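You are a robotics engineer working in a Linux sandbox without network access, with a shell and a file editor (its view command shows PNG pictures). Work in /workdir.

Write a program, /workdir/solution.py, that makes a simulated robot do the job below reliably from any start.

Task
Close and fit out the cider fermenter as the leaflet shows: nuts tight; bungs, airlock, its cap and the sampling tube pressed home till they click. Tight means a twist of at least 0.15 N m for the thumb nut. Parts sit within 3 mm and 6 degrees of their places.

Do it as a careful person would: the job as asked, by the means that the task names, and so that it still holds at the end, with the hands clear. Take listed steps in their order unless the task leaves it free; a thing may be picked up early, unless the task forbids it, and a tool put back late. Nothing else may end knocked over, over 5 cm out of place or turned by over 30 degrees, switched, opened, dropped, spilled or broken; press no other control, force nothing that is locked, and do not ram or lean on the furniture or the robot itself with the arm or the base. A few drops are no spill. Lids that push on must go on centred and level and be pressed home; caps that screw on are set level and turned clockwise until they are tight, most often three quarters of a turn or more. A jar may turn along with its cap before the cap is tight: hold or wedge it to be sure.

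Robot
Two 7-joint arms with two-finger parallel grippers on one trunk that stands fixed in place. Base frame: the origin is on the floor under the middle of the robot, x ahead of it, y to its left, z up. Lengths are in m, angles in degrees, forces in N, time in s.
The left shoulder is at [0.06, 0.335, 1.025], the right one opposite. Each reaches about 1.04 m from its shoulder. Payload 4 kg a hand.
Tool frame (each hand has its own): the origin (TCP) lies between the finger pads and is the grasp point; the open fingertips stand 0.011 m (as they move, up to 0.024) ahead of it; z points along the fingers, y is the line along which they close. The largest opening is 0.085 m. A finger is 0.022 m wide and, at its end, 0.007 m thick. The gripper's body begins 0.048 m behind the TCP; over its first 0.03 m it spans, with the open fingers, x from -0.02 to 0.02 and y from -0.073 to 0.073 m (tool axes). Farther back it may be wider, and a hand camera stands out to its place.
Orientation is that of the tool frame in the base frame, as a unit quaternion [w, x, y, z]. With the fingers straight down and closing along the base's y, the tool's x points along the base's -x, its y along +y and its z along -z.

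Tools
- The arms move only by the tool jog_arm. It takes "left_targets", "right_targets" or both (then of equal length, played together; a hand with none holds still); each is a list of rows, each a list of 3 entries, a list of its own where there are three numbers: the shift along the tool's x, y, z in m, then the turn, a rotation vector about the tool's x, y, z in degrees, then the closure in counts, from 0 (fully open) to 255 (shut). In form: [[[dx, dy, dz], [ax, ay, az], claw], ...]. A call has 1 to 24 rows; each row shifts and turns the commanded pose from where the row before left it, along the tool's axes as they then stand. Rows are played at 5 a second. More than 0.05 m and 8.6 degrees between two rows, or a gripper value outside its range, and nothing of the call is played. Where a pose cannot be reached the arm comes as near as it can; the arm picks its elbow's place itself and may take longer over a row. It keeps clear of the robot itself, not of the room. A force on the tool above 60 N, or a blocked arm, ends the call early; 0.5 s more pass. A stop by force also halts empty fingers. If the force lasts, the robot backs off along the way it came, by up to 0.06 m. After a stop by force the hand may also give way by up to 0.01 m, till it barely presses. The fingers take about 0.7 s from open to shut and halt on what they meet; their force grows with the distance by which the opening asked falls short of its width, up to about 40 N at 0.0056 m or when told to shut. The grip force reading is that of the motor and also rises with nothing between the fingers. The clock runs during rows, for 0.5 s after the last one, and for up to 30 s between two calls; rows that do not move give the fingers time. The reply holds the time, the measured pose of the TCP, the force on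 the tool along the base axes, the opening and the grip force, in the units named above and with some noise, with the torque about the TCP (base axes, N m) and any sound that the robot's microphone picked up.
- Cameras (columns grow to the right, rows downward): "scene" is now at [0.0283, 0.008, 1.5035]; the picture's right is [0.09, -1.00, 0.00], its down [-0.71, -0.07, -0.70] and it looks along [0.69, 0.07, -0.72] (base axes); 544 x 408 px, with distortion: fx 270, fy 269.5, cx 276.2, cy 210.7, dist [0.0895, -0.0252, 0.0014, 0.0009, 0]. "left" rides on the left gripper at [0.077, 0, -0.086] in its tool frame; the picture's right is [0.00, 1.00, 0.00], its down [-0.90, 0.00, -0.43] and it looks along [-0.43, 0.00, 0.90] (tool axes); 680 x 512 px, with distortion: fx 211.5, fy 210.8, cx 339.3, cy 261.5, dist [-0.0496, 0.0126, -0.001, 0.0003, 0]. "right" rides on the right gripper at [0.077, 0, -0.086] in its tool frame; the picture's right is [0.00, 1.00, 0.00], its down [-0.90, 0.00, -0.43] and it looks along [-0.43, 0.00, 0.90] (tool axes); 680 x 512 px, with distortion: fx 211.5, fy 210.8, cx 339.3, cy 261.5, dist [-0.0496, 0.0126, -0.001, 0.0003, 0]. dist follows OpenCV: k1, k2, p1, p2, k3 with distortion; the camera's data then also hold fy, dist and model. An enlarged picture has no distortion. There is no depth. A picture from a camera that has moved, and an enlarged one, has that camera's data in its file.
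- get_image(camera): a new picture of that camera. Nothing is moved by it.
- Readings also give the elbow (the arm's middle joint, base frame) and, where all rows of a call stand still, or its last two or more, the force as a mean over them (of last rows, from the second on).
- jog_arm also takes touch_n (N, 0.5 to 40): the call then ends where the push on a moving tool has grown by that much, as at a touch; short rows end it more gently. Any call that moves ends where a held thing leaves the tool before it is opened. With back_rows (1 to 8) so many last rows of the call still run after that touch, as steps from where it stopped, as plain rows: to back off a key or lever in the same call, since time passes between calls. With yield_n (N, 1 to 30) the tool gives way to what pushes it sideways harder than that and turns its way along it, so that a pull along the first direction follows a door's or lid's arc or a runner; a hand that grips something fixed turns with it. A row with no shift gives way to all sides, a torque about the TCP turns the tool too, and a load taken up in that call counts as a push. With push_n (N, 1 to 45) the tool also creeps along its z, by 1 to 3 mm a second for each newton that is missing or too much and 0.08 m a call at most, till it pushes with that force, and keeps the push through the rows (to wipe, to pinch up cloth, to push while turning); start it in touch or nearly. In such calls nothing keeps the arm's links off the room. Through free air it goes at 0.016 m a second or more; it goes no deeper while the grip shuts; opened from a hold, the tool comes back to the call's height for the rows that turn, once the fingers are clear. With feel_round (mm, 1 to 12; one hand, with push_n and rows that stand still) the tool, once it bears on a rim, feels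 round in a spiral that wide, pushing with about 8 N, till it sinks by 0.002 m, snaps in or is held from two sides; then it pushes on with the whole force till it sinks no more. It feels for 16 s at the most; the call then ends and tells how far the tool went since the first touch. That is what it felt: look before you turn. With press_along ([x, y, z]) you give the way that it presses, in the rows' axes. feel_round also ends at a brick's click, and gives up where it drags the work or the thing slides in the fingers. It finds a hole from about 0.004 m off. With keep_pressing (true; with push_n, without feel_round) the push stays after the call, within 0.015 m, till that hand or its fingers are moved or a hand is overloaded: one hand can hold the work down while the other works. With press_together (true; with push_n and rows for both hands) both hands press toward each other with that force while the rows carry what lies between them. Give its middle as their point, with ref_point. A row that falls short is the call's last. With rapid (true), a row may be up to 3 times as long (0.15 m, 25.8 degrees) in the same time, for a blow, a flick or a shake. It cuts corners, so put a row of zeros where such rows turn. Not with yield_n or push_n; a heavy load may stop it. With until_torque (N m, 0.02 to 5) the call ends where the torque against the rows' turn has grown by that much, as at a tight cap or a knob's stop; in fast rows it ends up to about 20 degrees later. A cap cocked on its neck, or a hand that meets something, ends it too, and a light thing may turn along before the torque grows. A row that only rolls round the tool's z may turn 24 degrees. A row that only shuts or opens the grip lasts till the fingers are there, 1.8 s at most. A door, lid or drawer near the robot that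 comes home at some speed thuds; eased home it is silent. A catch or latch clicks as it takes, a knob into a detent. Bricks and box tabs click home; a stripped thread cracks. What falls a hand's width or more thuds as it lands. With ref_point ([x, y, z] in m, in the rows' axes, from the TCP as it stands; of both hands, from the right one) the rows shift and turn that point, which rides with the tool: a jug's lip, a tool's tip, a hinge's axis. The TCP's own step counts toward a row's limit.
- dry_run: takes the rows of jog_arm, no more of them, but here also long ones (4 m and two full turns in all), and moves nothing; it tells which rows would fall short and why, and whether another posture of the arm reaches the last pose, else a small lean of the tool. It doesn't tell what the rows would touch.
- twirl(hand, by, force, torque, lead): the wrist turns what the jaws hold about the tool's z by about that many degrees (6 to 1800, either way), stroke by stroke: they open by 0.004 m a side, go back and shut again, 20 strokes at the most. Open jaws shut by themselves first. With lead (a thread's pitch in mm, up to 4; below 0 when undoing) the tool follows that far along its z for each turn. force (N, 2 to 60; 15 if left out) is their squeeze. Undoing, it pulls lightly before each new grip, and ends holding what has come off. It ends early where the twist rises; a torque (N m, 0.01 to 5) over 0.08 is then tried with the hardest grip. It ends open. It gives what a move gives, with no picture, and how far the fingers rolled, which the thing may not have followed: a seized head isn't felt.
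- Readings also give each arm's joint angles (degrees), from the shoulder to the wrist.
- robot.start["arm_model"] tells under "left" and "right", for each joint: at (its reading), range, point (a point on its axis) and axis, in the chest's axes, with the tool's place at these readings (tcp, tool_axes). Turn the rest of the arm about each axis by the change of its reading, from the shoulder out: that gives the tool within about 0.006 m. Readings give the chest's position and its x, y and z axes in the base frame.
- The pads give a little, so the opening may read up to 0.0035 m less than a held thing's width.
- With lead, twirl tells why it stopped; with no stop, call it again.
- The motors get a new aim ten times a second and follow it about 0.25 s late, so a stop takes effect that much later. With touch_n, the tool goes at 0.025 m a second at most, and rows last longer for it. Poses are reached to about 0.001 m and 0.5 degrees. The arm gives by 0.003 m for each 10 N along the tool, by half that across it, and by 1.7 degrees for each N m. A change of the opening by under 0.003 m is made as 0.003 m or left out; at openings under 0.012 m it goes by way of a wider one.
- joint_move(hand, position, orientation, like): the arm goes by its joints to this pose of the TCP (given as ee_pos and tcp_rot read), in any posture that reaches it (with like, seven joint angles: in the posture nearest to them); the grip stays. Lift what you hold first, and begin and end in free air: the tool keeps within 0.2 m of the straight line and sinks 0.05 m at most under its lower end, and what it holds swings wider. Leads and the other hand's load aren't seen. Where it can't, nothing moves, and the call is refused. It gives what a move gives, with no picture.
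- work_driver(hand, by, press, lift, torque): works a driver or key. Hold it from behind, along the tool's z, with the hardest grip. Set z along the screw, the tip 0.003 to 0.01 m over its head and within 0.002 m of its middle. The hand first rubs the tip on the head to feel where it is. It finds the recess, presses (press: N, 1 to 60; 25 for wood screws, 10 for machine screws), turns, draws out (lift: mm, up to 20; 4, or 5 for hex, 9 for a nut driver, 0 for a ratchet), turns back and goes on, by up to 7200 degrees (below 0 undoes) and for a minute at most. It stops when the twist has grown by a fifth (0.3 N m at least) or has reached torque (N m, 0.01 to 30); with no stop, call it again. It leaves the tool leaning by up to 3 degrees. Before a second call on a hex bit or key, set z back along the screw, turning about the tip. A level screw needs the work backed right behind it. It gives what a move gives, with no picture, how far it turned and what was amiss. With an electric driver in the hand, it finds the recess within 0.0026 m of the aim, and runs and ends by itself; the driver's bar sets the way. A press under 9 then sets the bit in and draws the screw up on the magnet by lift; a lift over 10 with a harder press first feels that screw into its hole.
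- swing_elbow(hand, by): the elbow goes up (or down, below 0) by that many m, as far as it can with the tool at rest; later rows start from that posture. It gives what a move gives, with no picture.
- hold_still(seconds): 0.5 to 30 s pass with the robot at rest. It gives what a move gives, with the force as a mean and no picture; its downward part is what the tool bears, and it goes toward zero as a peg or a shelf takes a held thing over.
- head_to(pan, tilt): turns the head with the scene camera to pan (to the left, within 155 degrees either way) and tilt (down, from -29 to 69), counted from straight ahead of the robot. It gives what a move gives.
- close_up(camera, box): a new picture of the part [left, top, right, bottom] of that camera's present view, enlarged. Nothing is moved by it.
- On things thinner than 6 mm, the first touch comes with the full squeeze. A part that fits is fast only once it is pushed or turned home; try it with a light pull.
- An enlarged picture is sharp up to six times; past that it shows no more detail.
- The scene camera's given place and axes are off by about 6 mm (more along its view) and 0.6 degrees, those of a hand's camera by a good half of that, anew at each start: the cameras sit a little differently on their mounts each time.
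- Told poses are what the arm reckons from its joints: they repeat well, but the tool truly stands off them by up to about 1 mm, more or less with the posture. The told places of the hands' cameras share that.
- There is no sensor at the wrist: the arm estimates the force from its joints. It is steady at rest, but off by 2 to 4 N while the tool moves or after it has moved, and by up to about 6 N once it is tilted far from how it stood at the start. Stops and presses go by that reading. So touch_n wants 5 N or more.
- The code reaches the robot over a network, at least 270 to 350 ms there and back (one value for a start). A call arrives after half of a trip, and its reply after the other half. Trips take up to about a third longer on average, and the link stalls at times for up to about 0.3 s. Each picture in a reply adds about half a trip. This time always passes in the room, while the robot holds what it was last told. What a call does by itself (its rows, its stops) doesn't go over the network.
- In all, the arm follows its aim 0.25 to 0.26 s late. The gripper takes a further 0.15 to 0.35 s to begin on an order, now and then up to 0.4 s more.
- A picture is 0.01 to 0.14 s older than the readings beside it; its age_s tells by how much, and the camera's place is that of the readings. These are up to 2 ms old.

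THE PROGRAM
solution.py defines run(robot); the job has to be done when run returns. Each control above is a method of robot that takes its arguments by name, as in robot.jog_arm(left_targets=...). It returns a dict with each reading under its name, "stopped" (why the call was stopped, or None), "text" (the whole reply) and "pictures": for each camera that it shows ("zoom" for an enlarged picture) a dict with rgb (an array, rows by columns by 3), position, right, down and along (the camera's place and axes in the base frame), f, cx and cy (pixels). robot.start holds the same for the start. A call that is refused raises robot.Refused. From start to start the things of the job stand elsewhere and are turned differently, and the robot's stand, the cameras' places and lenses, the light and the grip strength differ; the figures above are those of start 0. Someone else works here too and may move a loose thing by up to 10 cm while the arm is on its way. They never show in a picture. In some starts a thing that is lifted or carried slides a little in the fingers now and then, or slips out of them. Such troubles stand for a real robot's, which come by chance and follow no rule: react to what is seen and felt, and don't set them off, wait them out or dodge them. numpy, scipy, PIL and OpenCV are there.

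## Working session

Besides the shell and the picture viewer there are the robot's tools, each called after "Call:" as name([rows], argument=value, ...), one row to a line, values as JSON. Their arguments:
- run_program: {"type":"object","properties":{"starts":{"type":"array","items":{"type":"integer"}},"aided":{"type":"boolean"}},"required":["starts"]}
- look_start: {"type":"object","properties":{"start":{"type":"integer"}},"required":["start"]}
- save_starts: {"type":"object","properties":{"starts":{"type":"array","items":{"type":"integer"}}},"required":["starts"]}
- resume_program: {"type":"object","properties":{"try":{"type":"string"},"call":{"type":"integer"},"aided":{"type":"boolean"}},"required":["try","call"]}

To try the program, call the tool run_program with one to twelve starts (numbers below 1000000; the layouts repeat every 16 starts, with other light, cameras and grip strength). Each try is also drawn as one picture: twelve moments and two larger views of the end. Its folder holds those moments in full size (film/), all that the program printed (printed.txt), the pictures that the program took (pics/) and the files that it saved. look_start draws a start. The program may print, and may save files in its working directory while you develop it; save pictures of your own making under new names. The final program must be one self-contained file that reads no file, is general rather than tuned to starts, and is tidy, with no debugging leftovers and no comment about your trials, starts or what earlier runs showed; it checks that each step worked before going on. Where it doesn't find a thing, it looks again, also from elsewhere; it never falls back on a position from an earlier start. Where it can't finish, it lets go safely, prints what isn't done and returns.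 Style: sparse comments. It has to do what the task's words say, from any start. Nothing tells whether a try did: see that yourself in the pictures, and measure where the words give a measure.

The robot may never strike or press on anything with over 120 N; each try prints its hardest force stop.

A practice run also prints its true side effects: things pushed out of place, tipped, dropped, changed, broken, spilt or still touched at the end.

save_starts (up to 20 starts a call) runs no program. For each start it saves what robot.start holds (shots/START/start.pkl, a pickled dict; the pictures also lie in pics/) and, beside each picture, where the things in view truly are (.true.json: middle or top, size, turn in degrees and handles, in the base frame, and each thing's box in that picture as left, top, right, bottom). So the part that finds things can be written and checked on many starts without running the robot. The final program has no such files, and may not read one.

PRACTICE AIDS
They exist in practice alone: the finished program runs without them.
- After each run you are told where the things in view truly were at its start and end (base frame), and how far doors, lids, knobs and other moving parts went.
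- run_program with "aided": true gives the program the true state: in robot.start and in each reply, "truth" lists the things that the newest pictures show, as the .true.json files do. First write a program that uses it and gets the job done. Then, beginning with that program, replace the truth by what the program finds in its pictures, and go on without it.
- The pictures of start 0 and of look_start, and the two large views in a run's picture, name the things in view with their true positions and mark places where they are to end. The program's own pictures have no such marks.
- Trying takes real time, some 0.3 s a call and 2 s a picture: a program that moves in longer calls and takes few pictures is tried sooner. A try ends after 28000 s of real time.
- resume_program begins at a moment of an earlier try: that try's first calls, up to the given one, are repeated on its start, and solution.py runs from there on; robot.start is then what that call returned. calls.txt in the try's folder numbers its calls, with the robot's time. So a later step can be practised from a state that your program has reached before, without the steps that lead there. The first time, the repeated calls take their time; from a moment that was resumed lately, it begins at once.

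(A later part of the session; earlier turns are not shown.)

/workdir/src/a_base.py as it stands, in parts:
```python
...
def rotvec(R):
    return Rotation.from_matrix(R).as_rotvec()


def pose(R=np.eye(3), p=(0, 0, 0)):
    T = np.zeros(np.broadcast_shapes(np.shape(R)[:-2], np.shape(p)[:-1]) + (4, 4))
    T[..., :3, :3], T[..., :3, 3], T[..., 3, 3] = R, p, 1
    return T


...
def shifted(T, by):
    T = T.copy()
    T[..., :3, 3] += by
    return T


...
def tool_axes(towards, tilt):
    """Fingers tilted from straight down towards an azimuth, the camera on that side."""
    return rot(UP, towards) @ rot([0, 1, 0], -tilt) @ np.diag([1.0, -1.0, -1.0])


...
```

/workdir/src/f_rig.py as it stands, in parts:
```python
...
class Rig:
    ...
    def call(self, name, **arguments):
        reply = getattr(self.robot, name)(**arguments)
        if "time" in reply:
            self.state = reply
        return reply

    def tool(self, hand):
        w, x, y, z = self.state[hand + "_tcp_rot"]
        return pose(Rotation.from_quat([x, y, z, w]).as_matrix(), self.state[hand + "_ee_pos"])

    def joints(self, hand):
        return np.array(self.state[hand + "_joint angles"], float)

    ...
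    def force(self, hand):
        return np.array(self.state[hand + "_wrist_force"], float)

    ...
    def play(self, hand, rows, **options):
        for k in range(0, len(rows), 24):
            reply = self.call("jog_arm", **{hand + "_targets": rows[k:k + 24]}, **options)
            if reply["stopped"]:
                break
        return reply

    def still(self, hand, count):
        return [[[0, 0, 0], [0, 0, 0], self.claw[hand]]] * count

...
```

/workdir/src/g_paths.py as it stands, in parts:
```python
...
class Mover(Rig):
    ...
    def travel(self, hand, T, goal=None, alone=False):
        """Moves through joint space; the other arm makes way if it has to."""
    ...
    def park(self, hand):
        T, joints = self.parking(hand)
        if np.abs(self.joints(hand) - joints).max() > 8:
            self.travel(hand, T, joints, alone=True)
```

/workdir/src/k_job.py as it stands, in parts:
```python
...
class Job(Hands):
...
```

```bash
cd /workdir; cat src/i_eyes.py
```

```text
# ---------------------------------------------------------------- knowing where things are

class Eyes(Mover):
    """Keeps track of the things on the table."""

    BOARDS = ("lid board", "airlock board")

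    def __init__(self, robot):
        super().__init__(robot)
        self.shapes, self.fitted = make_shapes(), []
        self.posts = {name: Shape(*self.shapes[name].pieces[1:]) for name in self.BOARDS}
        self.table = 0.74

    def floor(self, P, margin=0.002):
        """The height of the table or of a board under these points."""
        level = np.full(P.shape[:-1], self.table)
        for name in self.BOARDS:
            if name in self.things:
                level[np.all(np.abs(apply(inv(self.things[name].T), P)[..., :2]) < BOARD_HALF + margin, -1)] = self.table + BOARD
        return level

    def supports(self, name):
        def on_table(P):
            return (P[:, 0] > 0.47) & (P[:, 0] < 1.05) & (np.abs(P[:, 1]) < 0.7)

        if name in self.BOARDS:
            return [(self.table, on_table)]
        if name == "lid":
            return [(self.table + level, on_table) for level in (0.022, 0.005)]
        found = [(self.table, lambda P: on_table(P) & (self.floor(P, -0.015) == self.table)),
                 (self.table + BOARD, lambda P: self.floor(P, 0.015) > self.table)]
        jar = self.things["jar"].T[:3, 3]
        top = LID_LEVEL + PORT_TOP if "lid" in self.fitted else SEAT
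        return found + [(self.table + top, lambda P: norm((P - jar)[:, :2]) < 0.09)] * (name not in self.BOARDS and bool(self.fitted))

    def screen(self, views, *without):
        """Tells the views what may hide the things that are looked for."""
        others = [(self.posts.get(name, t.shape), t.T) for name, t in self.things.items() if name not in without]
        for view in views:
            view.screens = view.hands + others

    def showing(self, views, shape, T, count=4):
        """The views that show most of a shape at that pose."""
        points = apply(T, shape.skin(0.004))
        points = points[::len(points) // 40 + 1]
        shares = np.array([view.shows(points).mean() for view in views])
        return [views[k] for k in np.argsort(-shares, kind="stable")[:count] if shares[k] > 0.25]

    def try_pose(self, name, T, views, reach=0.006, upright=False):
        shape = self.shapes[name]
        views = self.showing(views, shape, T, 4 if shape.round else 6)
        if not views:
            return None
        T = home_in(shape, T, views, reach, not upright)
        ties = doubt(0.005, 1 if upright else 15, 0.1, T[:3, :3]) if shape.round else doubt(0.005, 2 if name == "lid" else 0.1, 3)
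        fit = Fit(shape, T, views, ties, reaches=(2, 1.5, 1, 0.7))
        if name in ("bell", "airlock cap") and mouth_sign(views, shape, fit.T) < 0:
            fit = Fit(shape, fit.T @ pose(rot([1, 0, 0], 180.0), UP * shape.height), views, ties, reaches=(1, 0.7))
        scores = np.array([np.hstack(agreement(view, shape, fit.T[None], 0.002, True)[1:]) for view in views])
        fit.colour = scores[:, 0].sum() / max(scores[:, 1].sum(), 0.3)
        fit.merit = fit.share * colour_factor(fit.colour) * (0.85 if len(views) == 1 else 1) * (1.04 if upright else 1)
        return fit

    def is_free(self, name, fit):
        """A find has to rest on something, and be no other thing."""
        points = apply(fit.T, fit.shape.skin(0.004))
        if not -0.012 < points[:, 2].min() - self.table < (0.2 if self.fitted else 0.03):
            return False
        place = apply(fit.T, fit.shape.main.middle)
        return all(norm(apply(t.T, t.shape.main.middle) - place) > 0.6 * min(t.shape.main.radius, fit.shape.main.radius) + 0.003
                   for other, t in self.things.items() if other not in (name, *self.BOARDS) and t.shape.round == fit.shape.round)

    def search(self, name, views):
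        """Looks for a thing all over these views and notes it down if it is there."""
        shape, supports, best = self.shapes[name], self.supports(name), None
        self.things.pop(name, None)
        self.screen(views)
        places = [(self.showing(views, shape, pose(p=spot - shape.main.middle), 3), spot) for spot in spots(views, shape, supports, 8 if shape.round else 3)]
        places = [(len(near) / (len(near) + 1), guesses(near, shape, spot, supports)) for near, spot in places if near]
        for _, found in sorted(places, key=lambda p: -p[0] * max((merit for merit, _ in p[1]), default=0))[:4]:
            poses = distinct(shape, found, 3)
            if name in self.BOARDS:
                poses = [T @ pose(rot(UP, a)) for T in poses[:1] for a in (0, 90, 180, 270)]
            fits = [self.try_pose(name, T, views) for T in poses]
            if shape.round:
                standing = [f for f in found if abs(f[1][2, 2]) > 0.999 and f[0] > 0.6 * max(merit for merit, _ in found)]
                fits += [self.try_pose(name, T, views, 0.004, True) for T in distinct(shape, standing, 2)]
            fits = [f for f in fits if f and f.merit > 0.33 and self.is_free(name, f)]
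            if fits:
                top = max(f.merit for f in fits)
                fit = max((f for f in fits if f.merit > 0.75 * top), key=lambda f: (f.merit - 0.25) * np.mean(f.lengths))
                best = fit if best is None or fit.merit > best.merit else best
            if best and best.merit > 0.58:
                break
        if best:
            self.things[name] = Thing(name, shape, best.T)
        return best

    def map_clutter(self, views):
        """Notes where things lie that are no part of the job: low ones such as a cloth, and upright sheets."""
        self.screen(views)
        cell, images = 0.006, []
        for view in views:
            free = ~view.covered([(s, T) for s, T in view.screens if s.solid])
            known = np.max([view.like(colour) for colour in ("wood", "board", "orange")], 0)
            width = int(0.012 / view.pixel(view.on_level(view.size / 2, self.table))) | 1
            strange = cv2.blur((1 - known) * free, (width, width)) > 0.35
            paper = view.patches(ndimage.binary_opening(free & (view.like("white") > 0.5), iterations=2), self.table, 0.005)
            images.append(np.dstack([strange & free, paper & free, free]).astype(np.float32))
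        clouds = [np.zeros((0, 3))]
        for k, rise in enumerate(np.arange(0.004, 0.056, 0.008)):
            strange, paper, seen = np.moveaxis(sum(v.laid_flat(image, self.table + rise, cell) for v, image in zip(views, images)), -1, 0)
            labels, count = ndimage.label(ndimage.binary_opening((seen > 1) & (strange > 0.7 * seen), iterations=2))
            for mask in (labels == n + 1 for n in range(count)):
                sheet = paper[mask].sum() > 0.3 * seen[mask].sum()
                if mask.sum() * cell ** 2 > 0.003 and not (sheet and k):
                    mask = ndimage.binary_dilation(ndimage.binary_fill_holes(mask))
                    if rise < 0.05:
                        mask &= ~ndimage.binary_erosion(mask, iterations=1 if sheet else 3)
                    xy = MAP_CORNER + np.argwhere(mask) * cell
                    xy = xy[(xy[:, 0] > 0.56) & (np.abs(xy[:, 1]) < 0.62)]
                    clouds += [np.column_stack([xy, np.full(len(xy), self.table + z)]) for z in (np.arange(0.005, 0.36, 0.015) if sheet else [rise])]
        self.clutter = np.vstack(clouds)

    def find_jar(self):
        shape = self.shapes["jar"]
        for camera, y in (("scene", 0.0), ("scene", 0.3), ("scene", -0.3), ("left", 0.1), ("right", -0.1)):
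            view = self.picture(camera, [0.7, y, self.table + SEAT], 0.25)
            if view is None:
                continue
            bright = view.hues[view.hues[..., 2] > np.percentile(view.hues[..., 2], 40)]
            warmth = bright[:, 0] + bright[:, 1]
            view.white = self.whites[camera] = np.median(bright[warmth < np.percentile(warmth, 4)], 0)
            levels = [(self.table + dz, lambda P: P[:, 0] > 0.4) for dz in (0, -0.04, 0.04)]
            poses = [home_in(shape, T, [view], 0.008) for spot in spots([view], shape, levels[:1], 4)
                     for T in distinct(shape, guesses([view], shape, spot, levels), 2)]
            fits = [Fit(shape, T, [view], doubt(0.02, 0.7, 5), (6, 4, 3, 2), slack=10, search=0.015) for T in poses]
            if not fits:
                continue
            best = max(fits, key=lambda f: f.share)
            rough = view.T @ inv(best.poses[0]) @ best.T
            close = self.picture(camera, apply(rough, UP * SEAT), 0.12)
            starts = [rough @ pose(rot(UP, a)) for a in (0, -4, 4, -8, 8, 90, 180, 270)]
            fit = max((Fit(shape, T, [close], doubt(0.02, 0.7, 5), (4, 3, 2, 1.2, 0.7), slack=10, search=0.02) for T in starts),
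                      key=lambda f: f.share)
            if fit.share > 0.5:
                place = apply(close.T @ inv(fit.poses[0]) @ fit.T, UP * SEAT) - UP * SEAT
                self.things["jar"] = Thing("jar", shape, pose(rot(UP, azimuth(fit.T[:3, 0])), place))
                self.table = place[2]
                return
        raise Trouble("the jar was not found")

    def calibrate(self):
        """Finds the jar, the table and the seats of the hands' cameras from several views of the jar's top."""
        jar, views = self.things["jar"], []
        top = apply(jar.T, UP * SEAT)
        for hand in HANDS:
            for towards, slant, distance in ((10, 35, 0.27), (0, 5, 0.24), (-70, 35, 0.3)):
                self.look(hand, top, sight([towards * SIDE[hand]], [slant]), [distance, distance + 0.04], 0.09)
                views.append(self.picture(hand, top, 0.1))
        return self.seat_cameras(views)

    def seat_cameras(self, views):
        jar = self.things["jar"]
        for reach in (0.025, 0.012, 0.006):
            tries = [(dict(self.mounts), jar.T @ pose(rot(UP, a))) for a in (0, -3.5, 3.5)]
            tries = [(Fit(jar.shape, T, views, doubt(0.015, 0.05, 3), (4, 3, 2, 1.5, 1, 0.7, 0.5, 0.5), mounts=mounts, search=reach), mounts)
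                     for mounts, T in tries]
            fit, mounts = max(tries, key=lambda t: t[0].share)
            jar.T = fit.T
            if min(fit.shares) > 0.6:
                break
        if np.median(fit.shares) < 0.45:
            raise Trouble("the hands' cameras do not make out the jar")
        self.mounts, self.table = mounts, fit.T[2, 3]
        seat = apply(jar.T, 0.055 * heading(np.arange(0, 360, 10.0)) + UP * SEAT)
        for hand in HANDS:
            self.whites[hand] = np.median([sample(v.hues, v.project(seat)[None])[0] for v in fit.keep().views if v.camera == hand], (0, 1))
        return fit

    def sweep(self, x, y, radius=0.19, turn=0):
        """Two views of a patch of the table, from either side."""
        centre, views = np.array([x, y, self.table + 0.01]), []
        hand = self.free_hand(centre)
        sides = sorted((-65 + turn, 65 + turn), key=lambda a: -sight(a, 25) @ (centre - self.tool(hand)[:3, 3]))
        for towards in sides:
            lines = sight(towards + np.array([0, -25, 25, 0]), np.array([25, 25, 25, 35]))
            try:
                self.look(hand, centre, lines, [2.1 * radius, 2.4 * radius], radius, np.array([0, 0.3, 0.3, 0.3]))
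            except Trouble:
                continue
            views.append(self.picture(hand, centre, radius))
        return views

    def sweep_table(self, turn=0):
        patches = ((0.62, 0.14), (0.85, 0.14), (0.82, 0.42), (0.62, 0.44))
        return [view for side in (-1, 1) for x, y in patches for view in self.sweep(x, y * side, turn=turn)]

    def watch(self, hand, thing, slants, distances, spread, unlike=(), target=None):
        """A view of a thing from where little hides it, and from another side than some earlier views."""
        target = thing.middle if target is None else target
        towards, slant = (a.ravel() for a in np.meshgrid(np.arange(0, 360, 20.0), slants))
        lines, other, faults = sight(towards, slant), OTHER[hand], []
        screens = [(self.posts.get(t.name, t.shape), t.T) for t in self.things.values()
                   if t.name != thing.name and norm(t.middle - target) < t.shape.radius + 0.15]
        screens += [(Gripper(self.gap(other)), self.tool(other))] * bool(self.held[other])
        for line in lines:
            eye = target - distances[0] * line
            P = apply(thing.T, thing.shape.sketch(apply(inv(thing.T), eye))[0][::2])
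            hidden = np.any([shape.hides(apply(inv(T), P), apply(inv(T), eye)) for shape, T in screens] + [P[:, 0] < 0], 0)
            alike = max((abs(line @ unit(target - view.eye)) for view in unlike), default=0)
            faults.append(4 * hidden.mean() + 12 * max(alike - 0.5, 0) ** 2)
        self.look(hand, target, lines, distances, spread, np.array(faults))
        return self.picture(hand, target, spread)

    def free_hand(self, place):
        hand = "left" if place[1] > 0.02 else "right"
        return OTHER[hand] if self.held[hand] else hand

    def refresh(self, views, *without):
        """Makes sure that the loose things in these views are still where they were."""
        for name, thing in list(self.things.items()):
            if name not in (*without, *self.BOARDS, "jar", *self.fitted) and norm(thing.middle - views[0].on_level(views[0].size / 2, self.table)) < 0.3:
                self.screen(views, name)
                near = [v for v in views if v.shows(thing.points[::20]).mean() > 0.6]
                fit = self.try_pose(name, thing.T, near, 0.003, abs(thing.T[2, 2]) > 0.999) if near else None
                if fit and fit.merit < 0.2:
                    self.find(name, thing.middle)

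    def find(self, name, last=None):
        """Looks for a thing round its last place, and then all over the table."""
        if last is not None:
            for turn in (0, 40):
                views = self.sweep(*np.clip(last[:2], (0.58, -0.46), (0.88, 0.46)), 0.16, turn)
                if views and self.search(name, views):
                    return
        for turn in (30, -30):
            if self.search(name, self.sweep_table(turn)):
                return
        raise Trouble(f"the {name} was not found")

    def locate(self, name):
        """Takes a close look at a thing from two sides."""
        for _ in range(3):
            if name not in self.things:
                self.find(name)
            thing, views = self.things[name], []
            spread = thing.shape.radius + 0.035
            near = max(0.17, 2 * spread)
            for _ in range(2):
                views.append(self.watch(self.free_hand(thing.middle), thing, (20, 35, 50), [near, near + 0.04, near + 0.09], spread, views))
            self.screen(views, name)
            before = self.try_pose(name, thing.T, views, 0.004, abs(thing.T[2, 2]) > 0.999)
            fit = self.search(name, views)
            if before and before.merit > max(0.38, 1.02 * fit.merit if fit else 0):
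                fit, self.things[name] = before, Thing(name, thing.shape, before.T)
            if fit is None:
                self.find(name, thing.middle)
            elif norm(self.things[name].middle - thing.middle) < 0.025:
                self.refresh(views, name)
                return fit
        raise Trouble(f"the {name} could not be made out")
```

```bash
cd /workdir; cat src/j_hands.py src/k_job.py src/x_dev.py src/x_log.py src/x_t1.py; cat off.py t_plan.py build.sh
```

```text
# ---------------------------------------------------------------- taking things

class Hands(Eyes):
    """Takes parts from where they lie and passes them from hand to hand."""

    def __init__(self, robot):
        super().__init__(robot)
        self.fittings, self.widths = make_fittings(), {}

    def home(self, name):
        fitting = self.fittings[name]
        return self.things[fitting.parent].T @ fitting.at

    def final_grips(self, name):
        """The grips by which a part can be put in its place, and their faults."""
        fitting = self.fittings[name]
        grips = Grips.on_bands(self.shapes[name], fitting.bands)
        grips = grips.only(grips.lowest() > fitting.keep)
        grips.cost += (angle(grips.G[:, :3, 2], -UP) / fitting.lean) ** 2
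        return grips

    def at_home(self, hand, name, grips):
        thing, lift = Thing(name, self.shapes[name], shifted(self.home(name), UP * max(self.fittings[name].drop, 0.001))), UP * (self.fittings[name].entry + 0.03)
        return Site(self, hand, grips, thing, lift, lambda P: self.table, (name,))

    def at_rest(self, hand, name, grips):
        thing = self.things[name]
        sunk = np.clip((thing.points[:, 2] - self.floor(thing.points, 0)).min(), -0.002, 0.002)
        return Site(self, hand, grips, thing, UP * (self.rise(name) + 0.02), lambda P: self.floor(P) + sunk, (name,))

    def rise(self, name):
        """How far a thing has to go straight up before it is free of what it stands in."""
        thing, others = self.things[name], self.obstacles(name)
        points = thing.points
        near = others[cKDTree(points[:, :2]).query(others[:, :2], distance_upper_bound=0.004)[0] < 1]
        near = near[near[:, 2] < points[:, 2].max()]
        return np.clip(near[:, 2].max(initial=0) - points[:, 2].min(), 0.004, 0.1) + 0.01

    def meeting(self, giver, name, G, width, offers):
        """How the other hand can take over a part held by the grip G: cost, grip, width, the part's pose, both postures."""
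        taker, (grips, ranks) = OTHER[giver], offers
        cloud, found = apply(G, Gripper(width).skin()), []
        for cost, k, _ in ranks:
            hand, others = Gripper(grips.width[k] + 2 * PLAY, tip=fingertip(grips.width[k])), SPINS @ grips.G[k]
            tight = [hand.tightness(apply(inv(B), cloud), 1.2) for B in others]
            found += [(cost + tight[s], others[s], grips.width[k]) for s in np.argsort(tight)[:2] if tight[s] < np.inf]
        best = (np.inf,)
        for cost, B, span in sorted(found, key=lambda f: f[0])[:6]:
            places = self.dice.uniform([0.56, -0.3, 0.12], [0.72, 0.3, 0.36], (1500, 3)) + UP * self.table
            T = pose(Rotation.random(len(places), random_state=self.dice).as_matrix(), places) @ inv(G)
            T = T[((T @ G)[:, 1, 2] * SIDE[giver] < 0.2) & ((T @ B)[:, 1, 2] * SIDE[taker] < 0.2)]
            (giving, a), (taking, b) = self.arms[giver].solve(T @ G), self.arms[taker].solve(T @ B)
            costs = cost + a + b + 3 * ((T @ G)[:, 2, 3] - self.table)
            rooms = {hand: self.room_for(hand, self.parking(OTHER[hand])[1], (name,)) for hand in HANDS}
            for k in np.argsort(costs)[:60]:
                if costs[k] < best[0]:
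                    (P, r), (Q, s) = self.balls(giver, giving[k, None], fingers=False), self.balls(taker, taking[k, None], fingers=False)
                    room = min(rooms[giver](giving[k, None], 0.05), rooms[taker](taking[k, None], 0.05))
                    ends = apply(T[k], self.shapes[name].skin(0.004))
                    if room > 0.035 and (cdist(P[0], Q[0]) - r[:, None] - s).min() > 0.012 and cdist(ends[::9], self.obstacles(name)[::9]).min() > 0.035:
                        best = (costs[k], B, span, T[k], giving[k], taking[k])
        return best

    def offers(self, hand, name):
        grips = self.final_grips(name)
        return grips, ranked(grips, [self.at_home(hand, name, grips)], tries=14, patience=14)

    def choose(self, name):
        """The hand, the grip, its width and the posture for taking a part, and whether it then has to change hands."""
        fitting, options = self.fittings[name], []
        grips = self.final_grips(name)
        for hand in HANDS:
            for cost, k, (rest, _) in ranked(grips, [self.at_rest(hand, name, grips), self.at_home(hand, name, grips)])[:1]:
                options.append((cost, hand, inv(self.things[name].T) @ rest[1], grips.width[k], rest[2], False))
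        if min((o[0] for o in options), default=np.inf) > 7 and self.shapes[name].round:
            grips = Grips.on_bands(self.shapes[name], fitting.bands + fitting.spares)
            for hand in HANDS:
                ranks = ranked(grips, [self.at_rest(hand, name, grips)], tries=40, patience=40)
                offers, passed = ranks and self.offers(OTHER[hand], name), 0
                for cost, k, (rest,) in ranks:
                    G = inv(self.things[name].T) @ rest[1]
                    more = self.meeting(hand, name, G, grips.width[k], offers)[0]
                    options.append((cost + 0.6 * more + 2, hand, G, grips.width[k], rest[2], True))
                    passed += more < np.inf
                    if passed > 1:
                        break
        best = min(options, key=lambda o: o[0], default=(np.inf,))
        if best[0] == np.inf:
            raise Trouble(f"no grip on the {name} is free and in reach")
        return best

    def stand_off(self, hand, poses, joints):
        """Travels to the first of these poses at which the arm has room, or else to the roomiest."""
        postures, cost = self.arms[hand].solve(poses, joints)
        room = self.room_for(hand, self.joints(OTHER[hand]) if self.held[OTHER[hand]] else self.parking(OTHER[hand])[1])(postures)
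        room[np.isinf(cost) | (np.abs(postures - joints).max(1) > 60)] = -1
        k = np.argmax(np.minimum(room, 0.018))
        if room[k] < -0.01:
            raise Trouble(f"the {hand} hand has no room to start from")
        self.travel(hand, poses[k], postures[k])

    def seize(self, hand, thing, G, width, joints):
        """Closes in on a thing under the hand's own camera and shuts the fingers on it."""
        name, shape = thing.name, thing.shape
        self.open_to(hand, width + 2 * PLAY)
        self.stand_off(hand, np.array([backed(thing.T @ G, d) for d in (0.06, 0.08, 0.11, 0.14)]), joints)
        for back in (0.045, 0.03):
            self.settle(hand, backed(thing.T @ G, back))
            view = self.picture(hand, thing.points)
            self.screen([view], name)
            tilt = 0.5 if abs(thing.T[2, 2]) > 0.999 else 2
            ties = doubt((0.002, 0.002, 0.0006), 1)
            ties[3:, 3:] = doubt(1, tilt, 0.1 if shape.round else 1.5, thing.T[:3, :3])[3:, 3:]
            fits = [Fit(shape, shifted(thing.T, shift), [view], ties, slack=0.2) for shift in (0, best_shift(view, shape, thing.T, 0.004))]
            fit = max(fits, key=lambda f: f.share)
            if fit.share < 0.3 or agreement(view, shape, fit.T[None], 0.002, True)[1] < 0.1:
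                self.slide(hand, backed(self.tool(hand), 0.03))
                raise Trouble(f"the {name} is not where it was")
            moved, thing.T = norm(apply(fit.T, G[:3, 3]) - apply(thing.T, G[:3, 3])), fit.T
            if moved < 0.002:
                break
        self.settle(hand, backed(thing.T @ G, 0.025))
        self.slide(hand, thing.T @ G, step=0.003, touch_n=7)
        if norm(self.tool(hand)[:3, 3] - apply(thing.T, G[:3, 3])) > 0.003:
            self.slide(hand, backed(thing.T @ G, 0.06), step=0.02)
            raise Trouble(f"the fingers met something on their way to the {name}")
        self.open_to(hand, 0)
        self.held[hand], self.widths[hand] = Thing(name, shape, inv(G)), width
        if not self.holding(hand):
            self.let_go(hand)
            raise Trouble(f"the fingers missed the {name}")

    def holding(self, hand):
        return max(self.widths[hand] - 0.0065, 0.0008) < self.gap(hand) < self.widths[hand] + 0.003

    def let_go(self, hand, back=0.06):
        """Opens the fingers a little and draws them back the way they point."""
        self.open_to(hand, max(self.widths[hand], self.gap(hand)) + 2 * PLAY)
        self.held[hand] = None
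        self.slide(hand, backed(self.tool(hand), back), step=0.015)

    def lift_out(self, hand, rise):
        """Lifts the load straight up, and then on by the roomiest way."""
        first = shifted(self.tool(hand), UP * rise)
        ways = np.vstack([UP, *[-sight(np.arange(0, 360, 45.0), np.full(8, slant)) for slant in (30, 60)]])
        poses = shifted(np.tile(first, (len(ways), 4, 1, 1)), ways[:, None] * np.linspace(0.015, 0.06, 4)[:, None])
        joints, cost = self.arms[hand].solve(poses, self.joints(hand))
        room = np.where(np.isinf(cost), -0.05, self.room_for(hand)(joints)).reshape(-1, 4)
        best = np.argmax(np.minimum(room, 0.025) @ (4, 3, 2, 2) + 0.02 * ways[:, 2])
        reply = self.slide(hand, first, step=0.008)
        return reply if reply["stopped"] else self.slide(hand, poses[best, -1], step=0.015)

    def check_load(self, hand):
        if not self.holding(hand):
            raise Trouble(f"the {self.held[hand].name} slipped out of the fingers")

    def fetch(self, name):
        """Takes a part from where it lies; returns the hand that then holds it fit for its place."""
        self.locate(name)
        _, hand, G, width, joints, passing = self.choose(name)
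        rise = self.rise(name)
        self.seize(hand, self.things[name], G, width, joints)
        del self.things[name]
        self.lift_out(hand, rise)
        self.check_load(hand)
        return self.pass_over(hand) if passing else hand

    def pass_over(self, giver):
        taker, load = OTHER[giver], self.held[giver]
        plan = self.meeting(giver, load.name, inv(load.T), self.widths[giver], self.offers(taker, load.name))
        if plan[0] == np.inf:
            raise Trouble(f"the {load.name} cannot change hands")
        _, B, width, T, giving, taking = plan
        self.travel(giver, T @ inv(load.T), giving)
        self.check_load(giver)
        self.open_to(taker, MAX_GAP)
        thing, views = Thing(load.name, load.shape, self.tool(giver) @ load.T), []
        for _ in range(2):
            views.append(self.watch(taker, thing, (30, 60, 90), [0.2, 0.25], load.shape.radius + 0.02, views))
        thing.T = self.gauge(giver, views + [self.picture(giver, thing.points)]).T
        self.seize(taker, thing, B, width, taking)
        self.let_go(giver, 0.07)
        self.check_load(taker)
        return taker

    def gauge(self, hand, views, shift=0.0, known=False):
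        """Finds how the load sits in the fingers."""
        load, tool, views = self.held[hand], self.tool(hand), [v for v in views if v]
        first = shifted(tool @ load.T, shift)
        self.screen(views, load.name)
        ties = doubt((0.002, 0.0008, 0.002), np.array([1.5, 8, 2]), None, tool[:3, :3]) * (12 if known else 1)
        starts = [first] if known else [first, home_in(load.shape, first, views, 0.003)]
        fits = [Fit(load.shape, T, views, ties, (2, 1.2, 0.7, 0.5, 0.4, 0.4), slack=0.3, count=250) for T in starts]
        fit = max(fits, key=lambda f: f.share)
        load.T = inv(tool) @ fit.T
        return fit


# ---------------------------------------------------------------- the job

class Job(Hands):
    def survey(self):
        for hand in HANDS:
            self.park(hand)
        self.find_jar()
        self.calibrate()
        views = self.sweep_table()
        for name in (*self.BOARDS, "lid", "seal ring", "red bung", "blue bung", "yellow bung", "airlock cap", "bell", *NUTS,
                     "sampling tube", "airlock body", "thermometer"):
            self.search(name, views)
        self.map_clutter(views)

    def register(self, views, *without):
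        """Lines the views up with the jar and what is on it."""
        names = [n for n in ("jar", *self.fitted) if n not in without]
        first = self.things["jar"].T
        group = Group([(self.shapes[n], inv(first) @ self.things[n].T) for n in names])
        self.screen(views, *names)
        for view in views:
            view.screens += [(load.shape, self.tool(hand) @ load.T) for hand, load in self.held.items() if load]
        fit = Fit(group, first, views, doubt((0.001, 0.001, 0.0002), 0.03, 0.5), slack=3, count=400)
        fit.shifts = [T[:3, 3] - view.eye for T, view in zip(fit.poses, views)]
        for name in ("jar", *self.fitted):
            self.things[name].T = fit.T @ inv(first) @ self.things[name].T
        return fit.keep()

    def aim(self, hand, height):
        """The tool pose that puts the load so high above its place."""
        load, tool = self.held[hand], self.tool(hand)
        now, goal = tool @ load.T, shifted(self.home(load.name), UP * height)
        if load.shape.round:
            goal[:3, :3] = align(now[:3, 2], goal[:3, 2]) @ now[:3, :3]
        return goal @ inv(load.T)

    def height(self, hand):
        load = self.held[hand]
        return (self.tool(hand) @ load.T)[2, 3] - self.home(load.name)[2, 3]

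    def bring(self, hand):
        """Carries the load to just above its place."""
        load = self.held[hand]
        grips = Grips(inv(load.T)[None], np.array([self.widths[hand]]), np.zeros(1), np.zeros(1, int))
        cost, tool, joints = self.at_home(hand, load.name, grips).best(0, 0.5)
        if cost == np.inf:
            raise Trouble(f"the {load.name} cannot be put in as it is held")
        over = shifted(tool, UP * (self.fittings[load.name].entry + 0.012))
        self.stand_off(hand, np.array([shifted(backed(over, b), UP * h) for b, h in ((0, 0.03), (0.02, 0.02), (0.03, 0.04), (0.05, 0.06))]), joints)
        self.check_load(hand)
        self.settle(hand, over)

    def line_up(self, hand):
        """Looks at the load and its place from several sides, till the one hangs right above the other."""
        load, watcher = self.held[hand], OTHER[hand]
        entry, spread = self.fittings[load.name].entry, max(load.shape.radius + 0.02, 0.04)
        thing = Thing(load.name, load.shape, self.tool(hand) @ load.T)
        target = (thing.middle + 2 * apply(self.home(load.name), UP * entry)) / 3
        near = max(0.17, 2.1 * spread)
        self.open_to(watcher, MAX_GAP)
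        views = [self.picture(hand, target, spread)]
        for _ in range(2):
            views.append(self.watch(watcher, thing, (45, 60, 75), [near, near + 0.04, near + 0.09], spread, views, target))
        for turn in range(4):
            self.check_load(hand)
            place = self.register(views)
            fit = self.gauge(hand, views, 0 if turn else place.shifts[0], turn > 0)
            off = inv(fit.T) @ self.aim(hand, self.height(hand)) @ load.T
            self.note(f"line_up {load.name}", place, fit, off, views)
            self.settle(hand, self.aim(hand, entry + 0.005))
            if turn and norm(off[:2, 3]) < 0.0004 and norm(rotvec(off[:3, :3])) < 0.012:
                return
            views = [self.picture(h, target, spread) for h in (hand, watcher)]

    def note(self, *a):
        pass
import pickle
def _note(self,tag,place,fit,off,views):
    print(f"  {tag} t={self.state['time']} place {np.round(place.shares,2)} shifts {np.round(np.array(place.shifts)*1000,1).tolist()} part {np.round(fit.shares,2)} off {np.round(off[:3,3]*1000,2)} {np.round(np.degrees(rotvec(off[:3,:3])),1)}")
    names=['jar',*self.fitted]; jar=self.things['jar'].T
    for v in views:
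        self.npic=getattr(self,'npic',0)+1; n=f"g{self.npic:03d}_{tag.replace(' ','_')}"
        save_view(n,v); im=v.rgb[:,:,::-1].copy()
        keep=v.screens; v.screens=keep+[(fit.shape,fit.T)]
        v.screens=v.hands+[(fit.shape,fit.T)]
        for u in outline(v,place.shape,place.T,400)[1]: cv2.circle(im,(int(u[0]*16),int(u[1]*16)),12,(255,255,0),-1,cv2.LINE_AA,4)
        v.screens=keep
        for u in outline(v,fit.shape,fit.T,250)[1]: cv2.circle(im,(int(u[0]*16),int(u[1]*16)),12,(255,0,255),-1,cv2.LINE_AA,4)
        cv2.imwrite(n+'_o.jpg',im)
Job.note=_note
def checkpoint(g,tag):
    d={k:v for k,v in g.__dict__.items() if k not in('robot','shapes','posts','fittings','arms','things','held')}
    d['things']={n:t.T for n,t in g.things.items()}; d['held']={h:t and (t.name,t.T) for h,t in g.held.items()}
    d['start0']=g.start0
    pickle.dump(d,open(f'ck_{g.ncall}.pkl','wb')); print(f'== checkpoint {tag}: call {g.ncall} t={g.state["time"]} cpu={time.process_time():.0f}',flush=True)
def restore(robot):
    if robot.start['time']==0:
        g=Job(robot); g.start0=robot.start; return g,False
    import glob
    best=None
    for f in sorted(glob.glob('/workdir/runs/*/ck_*.pkl'),key=os.path.getmtime,reverse=True):
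        if f'/{open("/workdir/resume.txt").read().split()[0]}/' in f and f.endswith(f'ck_{open("/workdir/resume.txt").read().split()[1]}.pkl'): best=f
    d=pickle.load(open(best,'rb')); now=robot.start
    class R: start=d['start0']
    g=Job(R); g.robot=robot; th,he=d.pop('things'),d.pop('held'); g.__dict__.update(d); g.state=now
    g.things={n:Thing(n,g.shapes[n],T) for n,T in th.items()}; g.held={h:t and Thing(t[0],g.shapes[t[0]],t[1]) for h,t in he.items()}
    print('resumed',best,now['time'],d['state']['time'])
    return g,True
def show_truth(g,*names):
    r=g.call('get_image',camera='scene')
    for t in r.get('truth',[]):
        if any(n in t['name'] for n in names): print('   truth',t['name'],t['centre'],t.get('yaw'),t.get('tilt'))

import json, os, time
np.set_printoptions(precision=4, suppress=True, linewidth=200)
_call=Rig.call
def _logged(self,name,**kw):
    n=self.__dict__['ncall']=self.__dict__.get('ncall',0)+1
    try: r=_call(self,name,**kw)
    except self.robot.Refused as e:
        self.ncall-=1
        open('log.txt','a').write(f'REFUSED {name} {e}\n'); raise
    with open('log.txt','a') as f:
        h=kw.get('hand') or ('left' if 'left_targets' in kw else 'right' if 'right_targets' in kw else None)
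        o={k:(np.round(v,3).tolist() if not isinstance(v,(str,bool)) else v) for k,v in kw.items() if not k.endswith('_targets') and k not in('hand','orientation')}
        s=f'#{n} {name} {h or ""} {o}'
        if h and 'time' in r:
            s+=f" rows={len(kw.get(h+'_targets',[]))} t={r['time']} p={r[h+'_ee_pos']} q={np.round(r[h+'_joint angles']).astype(int).tolist()} F={r[h+'_wrist_force']} M={r[h+'_wrist_torque']} gap={r[h+'_finger_gap']} gf={r[h+'_grip_force']}"
            s+=' | '+' ; '.join(l for l in r['text'].split('\n') if not l.startswith(('left_','right_','time','chest','head pan','left joints','right joints','truth')))
        f.write(s+'\n')
    if 'truth' in r: self.truth=r['truth']
    return r
Rig.call=_logged
def save_view(name,v):
    cv2.imwrite(name+'.png',v.rgb[:,:,::-1])
    json.dump(dict(position=v.eye.tolist(),right=v.T[:3,0].tolist(),down=v.T[:3,1].tolist(),along=v.T[:3,2].tolist(),f=v.f,cx=v.centre[0],cy=v.centre[1],camera=v.camera,
       hands=[[float(2*(s.centres[0,1]-s.halves[0,1])),T.tolist()] for s,T in v.hands],white=None if v.white is None else list(map(float,v.white))),open(name+'.json','w'))
def run(robot):
    g,res=restore(robot)
    if not res: g.survey(); checkpoint(g,'survey')
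    for name in ('seal ring','lid'):
        hand=g.fetch(name); print(name,hand,g.gap(hand))
        g.bring(hand); g.line_up(hand)
        g.slide(hand,g.aim(hand,g.fittings[name].drop-0.002*(name=='lid')),step=0.0015,touch_n=6); print('height',g.height(hand))
        T=g.tool(hand)@g.held[hand].T
        g.let_go(hand); g.things[name]=Thing(name,g.shapes[name],g.home(name)); g.fitted.append(name)
        checkpoint(g,name)
    for h in HANDS: g.park(h)
import glob,json,pickle,sys,time
for f in sorted(glob.glob('/workdir/src/[a-k]_*.py')): exec(compile(open(f).read(),f,'exec'))
exec(open('/workdir/dev.py').read())
np.set_printoptions(precision=4,suppress=True,linewidth=200)
RUNS={s%16:f'runs/00{7 if s<40 else 8}_start{s}/' for s in range(32,48)}; RUNS[16]='runs/008_start53/'
NM={'cider fermenter':'jar','fermenter lid':'lid','airlock bell':'bell'}
def ldview(f,white=None):
    p=loadpic(f); c=p['camera']
    return View(c,p,np.eye(4),[(Gripper(g,h!=c),np.array(T)) for h,(g,T) in zip(HANDS,p['hands'])],p.get('white') if white is None else white)
class Mock:
    class Refused(Exception): pass
    def __init__(s,n): s.start=pickle.load(open(f'/workdir/shots/{n%16}/start.pkl','rb'))
def truth(s): return json.load(open(f'/workdir/sv/s{5 if s==16 else s}_truth.json'))
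def survey(s):
    d=RUNS[s]; st=pickle.load(open(d+'state.pkl','rb'))
    g=Hands(Mock(5 if s==16 else s)); g.things['jar']=Thing('jar',g.shapes['jar'],st['jar2']); g.table=st['jar2'][2,3]
    V=[ldview(d+f'v{k:02d}') for k in range(st['first'],st['n'])]
    for v in V:
        v.T=v.T@inv(st['mounts'][v.camera])@st['mounts2'][v.camera]; v.white=st['whites2'][v.camera]
    return g,V
def against(s,name,T,shape):
    tn={v:k for k,v in NM.items()}.get(name,name); tn='thumb nut' if name in NUTS else tn
    c=[t for t in truth(s) if t['name']==tn]
    if not c: return 'no truth'
    mid=apply(T,shape.middle); t=min(c,key=lambda t:norm(mid-t['centre']))
    e=(mid-t['centre'])*1000; tilt=angle(T[:3,2],UP)
    bad=norm(e)>4 or abs(tilt-t['tilt'])>10
    return f"err {e.round(1)} tilt {tilt:.0f}/{t['tilt']}"+('' if shape.round else f" yaw {azimuth(T[:3,0]):.0f}/{t['yaw']}")+('  <<<<<<<<' if bad else '')
def known(s,g):
    for n,T in pickle.load(open(f'/tmp/th{s}.pkl','rb')).items(): g.things[n]=Thing(n,g.shapes[n],T)
exec(open('off.py').read())
for s in map(int,sys.argv[1:]):
    g,V=survey(s); known(s,g); g.map_clutter(V); out=[]; t0=time.process_time()
    if 'sampling tube' not in g.things: g.things['sampling tube']=Thing('sampling tube',g.shapes['sampling tube'],g.things['airlock board'].T@pose(p=[-0.095,0,0.01]))
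    for name in g.fittings:
        t=time.process_time()
        try:
            c,hand,G,w,q,ho=g.choose(name); T=g.things[name].T@G
            th=angle(G[:3,2],-UP)*(1 if G[2,0]>0 else -1)
            out.append(f"{name.split()[0][:3]+name.split()[-1][:4]} {hand[0]} c{c:.1f} th{th:.0f}"+(' HO' if ho else '')+(f' {time.process_time()-t:.0f}s' if time.process_time()-t>3 else ''))
        except Trouble as e: out.append(name+' FAIL<<<<')
        g.things[name].T=g.home(name)
    print(s,' | '.join(out),f'{time.process_time()-t0:.0f}s',flush=True)
#!/bin/bash
# build.sh extra... : concatenates the sources into solution.py
cd /workdir/src; cat [a-k]_*.py "$@" > ../solution.py
```

```bash
cd /workdir; sed -n '56,100p' runs/009_start0/log.txt | cut -c1-330; cat runs/009_start0/printed.txt | head -40
```

```text
#56 joint_move right {'position': [0.792, -0.318, 0.821], 'like': [-10.798, 54.056, -18.508, 72.901, 18.004, 28.126, -21.407]} rows=0 t=158.5 p=[0.7922, -0.3176, 0.8209] q=[-11, 55, -18, 72, 18, 28, -21] F=[0.4, 0.7, 0.3] M=[-0.1, 0.06, 0.05] gap=0.0853 gf=0.2 | 
#57 close_up  {'camera': 'right', 'box': [192, 86, 487, 307]}
#58 joint_move right {'position': [0.841, -0.235, 0.893], 'like': [16.087, 62.426, -3.274, 39.819, 33.704, 62.2, 10.788]} rows=0 t=162.2 p=[0.8411, -0.234, 0.8926] q=[16, 63, -3, 39, 33, 62, 11] F=[-0.2, 1.9, -0.5] M=[-0.07, 0.16, -0.14] gap=0.0853 gf=0.1 | 
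#59 joint_move right {'position': [0.826, -0.278, 0.83], 'like': [20.174, 75.607, 0.0, 28.829, 45.99, 75.216, 12.908]} rows=0 t=164.0 p=[0.8261, -0.2778, 0.8296] q=[20, 76, 2, 29, 44, 75, 14] F=[-1.1, 2.7, 1.4] M=[0.17, 0.2, -0.04] gap=0.0853 gf=0.1 | 
#60 close_up  {'camera': 'right', 'box': [195, 108, 483, 324]}
#61 jog_arm right {} rows=2 t=167.8 p=[0.8262, -0.2778, 0.8299] q=[20, 76, 2, 29, 44, 75, 14] F=[-0.7, 2.5, 1.6] M=[0.21, 0.23, -0.09] gap=0.0211 gf=0.1 | 
#62 joint_move right {'position': [0.864, -0.312, 0.936], 'like': [4.352, 61.824, -9.634, 30.323, 24.725, 66.988, 26.651]} rows=0 t=170.0 p=[0.8635, -0.3124, 0.9363] q=[4, 62, -10, 30, 25, 67, 27] F=[0.4, 1.9, -0.1] M=[-0.13, 0.2, -0.05] gap=0.0211 gf=0.2 | 
#63 joint_move right {'position': [0.83, -0.298, 0.834], 'like': [-12.828, 61.461, -17.019, 54.121, -10.785, 44.433, 41.125]} rows=0 t=172.8 p=[0.8294, -0.2979, 0.8342] q=[-13, 62, -17, 54, -11, 44, 41] F=[0.8, 0.7, -0.2] M=[-0.07, 0.11, 0.15] gap=0.0211 gf=0.1 | 
#64 jog_arm right {} rows=1 t=173.9 p=[0.8363, -0.2932, 0.8221] q=[-12, 64, -17, 52, -10, 44, 41] F=[0.8, 0.7, 0.5] M=[-0.09, 0.14, 0.12] gap=0.0211 gf=0.0 | 
#65 jog_arm right {} rows=1 t=175.0 p=[0.8361, -0.2925, 0.8216] q=[-12, 64, -17, 53, -11, 43, 42] F=[1.2, 0.7, 0.0] M=[-0.12, 0.22, 0.12] gap=0.0211 gf=0.0 | 
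#66 jog_arm right {} rows=1 t=176.1 p=[0.8351, -0.293, 0.8208] q=[-12, 64, -17, 52, -10, 44, 41] F=[0.7, 0.2, 0.1] M=[-0.09, 0.16, 0.11] gap=0.0211 gf=0.1 | 
#67 close_up  {'camera': 'right', 'box': [291, 192, 518, 362]}
#68 jog_arm right {} rows=1 t=178.0 p=[0.8438, -0.286, 0.8056] q=[-12, 66, -17, 50, -11, 44, 41] F=[1.1, -0.9, 0.0] M=[0.18, 0.18, 0.21] gap=0.0211 gf=0.1 | 
#69 jog_arm right {} rows=1 t=179.2 p=[0.8435, -0.2859, 0.8039] q=[-12, 66, -17, 50, -11, 43, 41] F=[1.2, -0.8, -0.3] M=[0.17, 0.26, 0.31] gap=0.0211 gf=0.1 | 
#70 jog_arm right {} rows=1 t=180.2 p=[0.8436, -0.2867, 0.8039] q=[-12, 66, -17, 51, -11, 42, 42] F=[1.6, 0.4, 0.1] M=[0.03, 0.16, 0.2] gap=0.0211 gf=0.0 | 
#71 jog_arm right {'touch_n': 7} rows=9 t=183.0 p=[0.8535, -0.2786, 0.7831] q=[-10, 69, -17, 47, -11, 43, 41] F=[-0.7, 0.7, 1.2] M=[-0.13, -0.08, 0.17] gap=0.0211 gf=0.0 | 
#72 jog_arm right {} rows=2 t=184.8 p=[0.8535, -0.2787, 0.7835] q=[-10, 69, -17, 47, -11, 43, 41] F=[-0.7, 0.8, 1.4] M=[-0.12, -0.08, 0.17] gap=0.0099 gf=40.0 | 
#73 jog_arm right {} rows=4 t=186.6 p=[0.8535, -0.2786, 0.8161] q=[-10, 67, -16, 46, -10, 46, 40] F=[1.1, 0.0, -0.7] M=[0.07, 0.25, 0.06] gap=0.0099 gf=39.9 | 
#74 jog_arm right {} rows=4 t=188.3 p=[0.8532, -0.278, 0.8751] q=[-9, 63, -15, 43, -10, 53, 37] F=[-0.2, 0.4, -1.1] M=[0.09, 0.03, 0.04] gap=0.0099 gf=39.6 | 
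#75 joint_move right {'position': [0.762, -0.019, 1.072], 'like': [6.593, 43.36, -26.729, 52.599, 4.98, 51.333, 25.869]} rows=0 t=190.6 p=[0.7617, -0.0183, 1.0727] q=[7, 44, -26, 52, 4, 51, 26] F=[0.5, 2.6, 0.2] M=[-0.3, 0.19, 0.06] gap=0.0099 gf=40.3 | 
#76 joint_move right {'position': [0.671, 0.091, 0.963], 'like': [19.419, 43.377, -20.937, 70.574, 6.543, 34.294, 14.213]} rows=0 t=192.5 p=[0.6709, 0.0912, 0.9631] q=[20, 44, -21, 70, 7, 34, 14] F=[0.7, 1.4, -0.7] M=[-0.12, 0.15, 0.1] gap=0.0099 gf=39.8 | 
#77 jog_arm right {} rows=2 t=193.9 p=[0.6711, 0.0922, 0.9318] q=[19, 46, -21, 72, 7, 30, 14] F=[0.7, 0.4, 0.6] M=[-0.15, 0.17, 0.27] gap=0.0099 gf=39.7 | 
#78 jog_arm right {} rows=1 t=195.1 p=[0.6711, 0.0913, 0.9335] q=[20, 46, -20, 72, 7, 30, 14] F=[0.3, 0.7, -0.7] M=[-0.03, -0.01, 0.09] gap=0.0099 gf=39.8 | 
#79 jog_arm right {} rows=1 t=196.2 p=[0.6714, 0.0908, 0.933] q=[19, 46, -21, 72, 7, 30, 15] F=[0.8, 0.2, -1.0] M=[0.12, 0.04, 0.3] gap=0.0099 gf=39.8 | 
#80 jog_arm left {} rows=2 t=197.6 p=[0.5066, 0.3511, 1.0257] q=[-25, 17, -48, 103, 42, 62, -13] F=[0.6, -1.0, -1.7] M=[0.03, 0.08, -0.07] gap=0.0853 gf=0.0 | 
#81 close_up  {'camera': 'right', 'box': [264, 194, 567, 422]}
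#82 joint_move right {'position': [0.765, -0.073, 1.14], 'like': [1.845, 30.396, -25.308, 72.408, 10.205, 28.391, 22.002]} rows=0 t=200.6 p=[0.7649, -0.0724, 1.1404] q=[2, 31, -25, 72, 9, 28, 23] F=[1.4, 1.0, 0.3] M=[-0.14, 0.4, 0.09] gap=0.0099 gf=40.1 | 
#83 joint_move right {'position': [0.5, -0.52, 1.1], 'like': [-100.63, 21.843, -81.323, 98.659, -0.329, 49.844, 40.567]} rows=0 t=206.1 p=[0.5, -0.5202, 1.1004] q=[-97, 23, -77, 97, 1, 50, 41] F=[1.0, 1.8, 0.7] M=[-0.21, 0.39, 0.03] gap=0.0099 gf=39.5 | 
#84 joint_move left {'position': [0.688, 0.163, 0.948], 'like': [-31.6, 67.698, -49.708, 65.146, -26.017, 63.581, -10.467]} rows=0 t=210.6 p=[0.6878, 0.1623, 0.948] q=[-31, 69, -48, 64, -27, 64, -10] F=[-2.0, 1.3, 0.3] M=[-0.15, -0.13, 0.32] gap=0.0853 gf=0.0 | 
#85 close_up  {'camera': 'left', 'box': [229, 138, 449, 303]}
#86 joint_move left {'position': [0.663, 0.139, 0.967], 'like': [-18.912, 37.278, -24.754, 110.398, -105.903, 32.011, -64.519]} rows=0 t=216.5 p=[0.6628, 0.1386, 0.9669] q=[-19, 38, -25, 110, -105, 32, -65] F=[-1.2, -0.5, -1.6] M=[-0.11, -0.08, 0.19] gap=0.0853 gf=0.1 | 
#87 close_up  {'camera': 'left', 'box': [230, 139, 449, 303]}
#88 jog_arm right {} rows=24 t=223.6 p=[0.6358, -0.0777, 0.9808] q=[10, 29, -24, 95, 41, 29, -44] F=[1.9, 0.2, 0.8] M=[-0.06, 0.4, 0.11] gap=0.0099 gf=39.3 | 
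#89 jog_arm right {} rows=11 t=226.7 p=[0.7001, 0.0975, 0.9267] q=[30, 49, -18, 66, 42, 38, -50] F=[-11.0, -31.4, 8.2] M=[1.13, -0.19, 1.49] gap=0.0099 gf=39.6 | 
#90 jog_arm right {} rows=2 t=228.5 p=[0.6975, 0.0985, 0.9205] q=[33, 52, -16, 60, 41, 47, -50] F=[-0.6, -3.7, 4.3] M=[0.29, 0.36, 0.28] gap=0.0099 gf=39.9 | stops so far: 1 ; stopped in row 2 (right hand): the arm was blocked (hand on the other arm); the commanded pose is now the measured one
== checkpoint survey: call 55 t=125.3 cpu=49
seal ring right 0.0099
  line_up seal ring t=216.5 place [0.42 0.66 0.6 ] shifts [[-0.1, -0.1, -0.0], [0.5, 0.1, 0.5], [0.0, 0.4, 0.2]] part [0.   0.77 0.  ] off [ 23.87 674.45  12.64] [1.1 0.3 0. ]
Traceback (most recent call last):
  File "solution.py", line 1913, in run
    g.bring(hand); g.line_up(hand)
                   ~~~~~~~~~^^^^^^
  File "solution.py", line 1840, in line_up
    self.settle(hand, self.aim(hand, entry + 0.005))
    ~~~~~~~~~~~^^^^^^^^^^^^^^^^^^^^^^^^^^^^^^^^^^^^^
  File "solution.py", line 1016, in settle
    raise Trouble(f"the {hand} hand did not get to its place ({reply['stopped']})")
<run_path>.Trouble: the right hand did not get to its place (stopped in row 2 (right hand): the arm was blocked (hand on the other arm); the commanded pose is now the measured one)
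```

```bash
cd /workdir; cat > src/x_t2.py <<'EOF'
def run(robot):
    g=Job(robot); h='right'
    g.park('left')
    T=pose(tool_axes(20.0,25.0),[0.68,0.0,1.02])
    g.travel(h,T)
    C=T.copy()
    def rep(tag):
        M=g.tool(h); e=(M[:3,3]-C[:3,3])*1000; r=np.degrees(rotvec(M[:3,:3]@C[:3,:3].T))
        print(f"{tag:28s} t={g.state['time']:.1f} e={np.round(e,1)} r={np.round(r,2)} q={g.joints(h)} F={g.force(h)}")
    def mv(d,n=1,still=0,**o):
        nonlocal C
        d=np.array(d)/1000
        rows=[[(C[:3,:3].T@d/n).tolist(),[0,0,0],0]]*n+g.still(h,still)
        g.play(h,rows,**o); C=shifted(C,d); rep(f"{(d*1000).tolist()} n{n} s{still}")
    rep('start')
    for k in range(3): mv([0,0,0])
    g.call('hold_still',seconds=2); rep('hold')
    for k in range(6): mv([0.3,0,0])
    for k in range(6): mv([-0.3,0,0])
    for k in range(4): mv([0,0.5,0])
    for k in range(4): mv([0,-0.5,0])
    for k in range(3): mv([0,0,-5]); mv([0,0,5])
    for k in range(3): mv([0,0,-5],5); mv([0,0,5],5)
    for k in range(2): mv([0,0,-5],1,5); mv([0,0,5],1,5)
    for k in range(8): mv([0,0,-2],2,touch_n=6)
    for k in range(2): mv([0,20,0]); mv([0,-20,0])
    for k in range(2): mv([20,0,0]); mv([-20,0,0])
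EOF
./build.sh x_log.py x_t2.py
```

```text
(no output)
```

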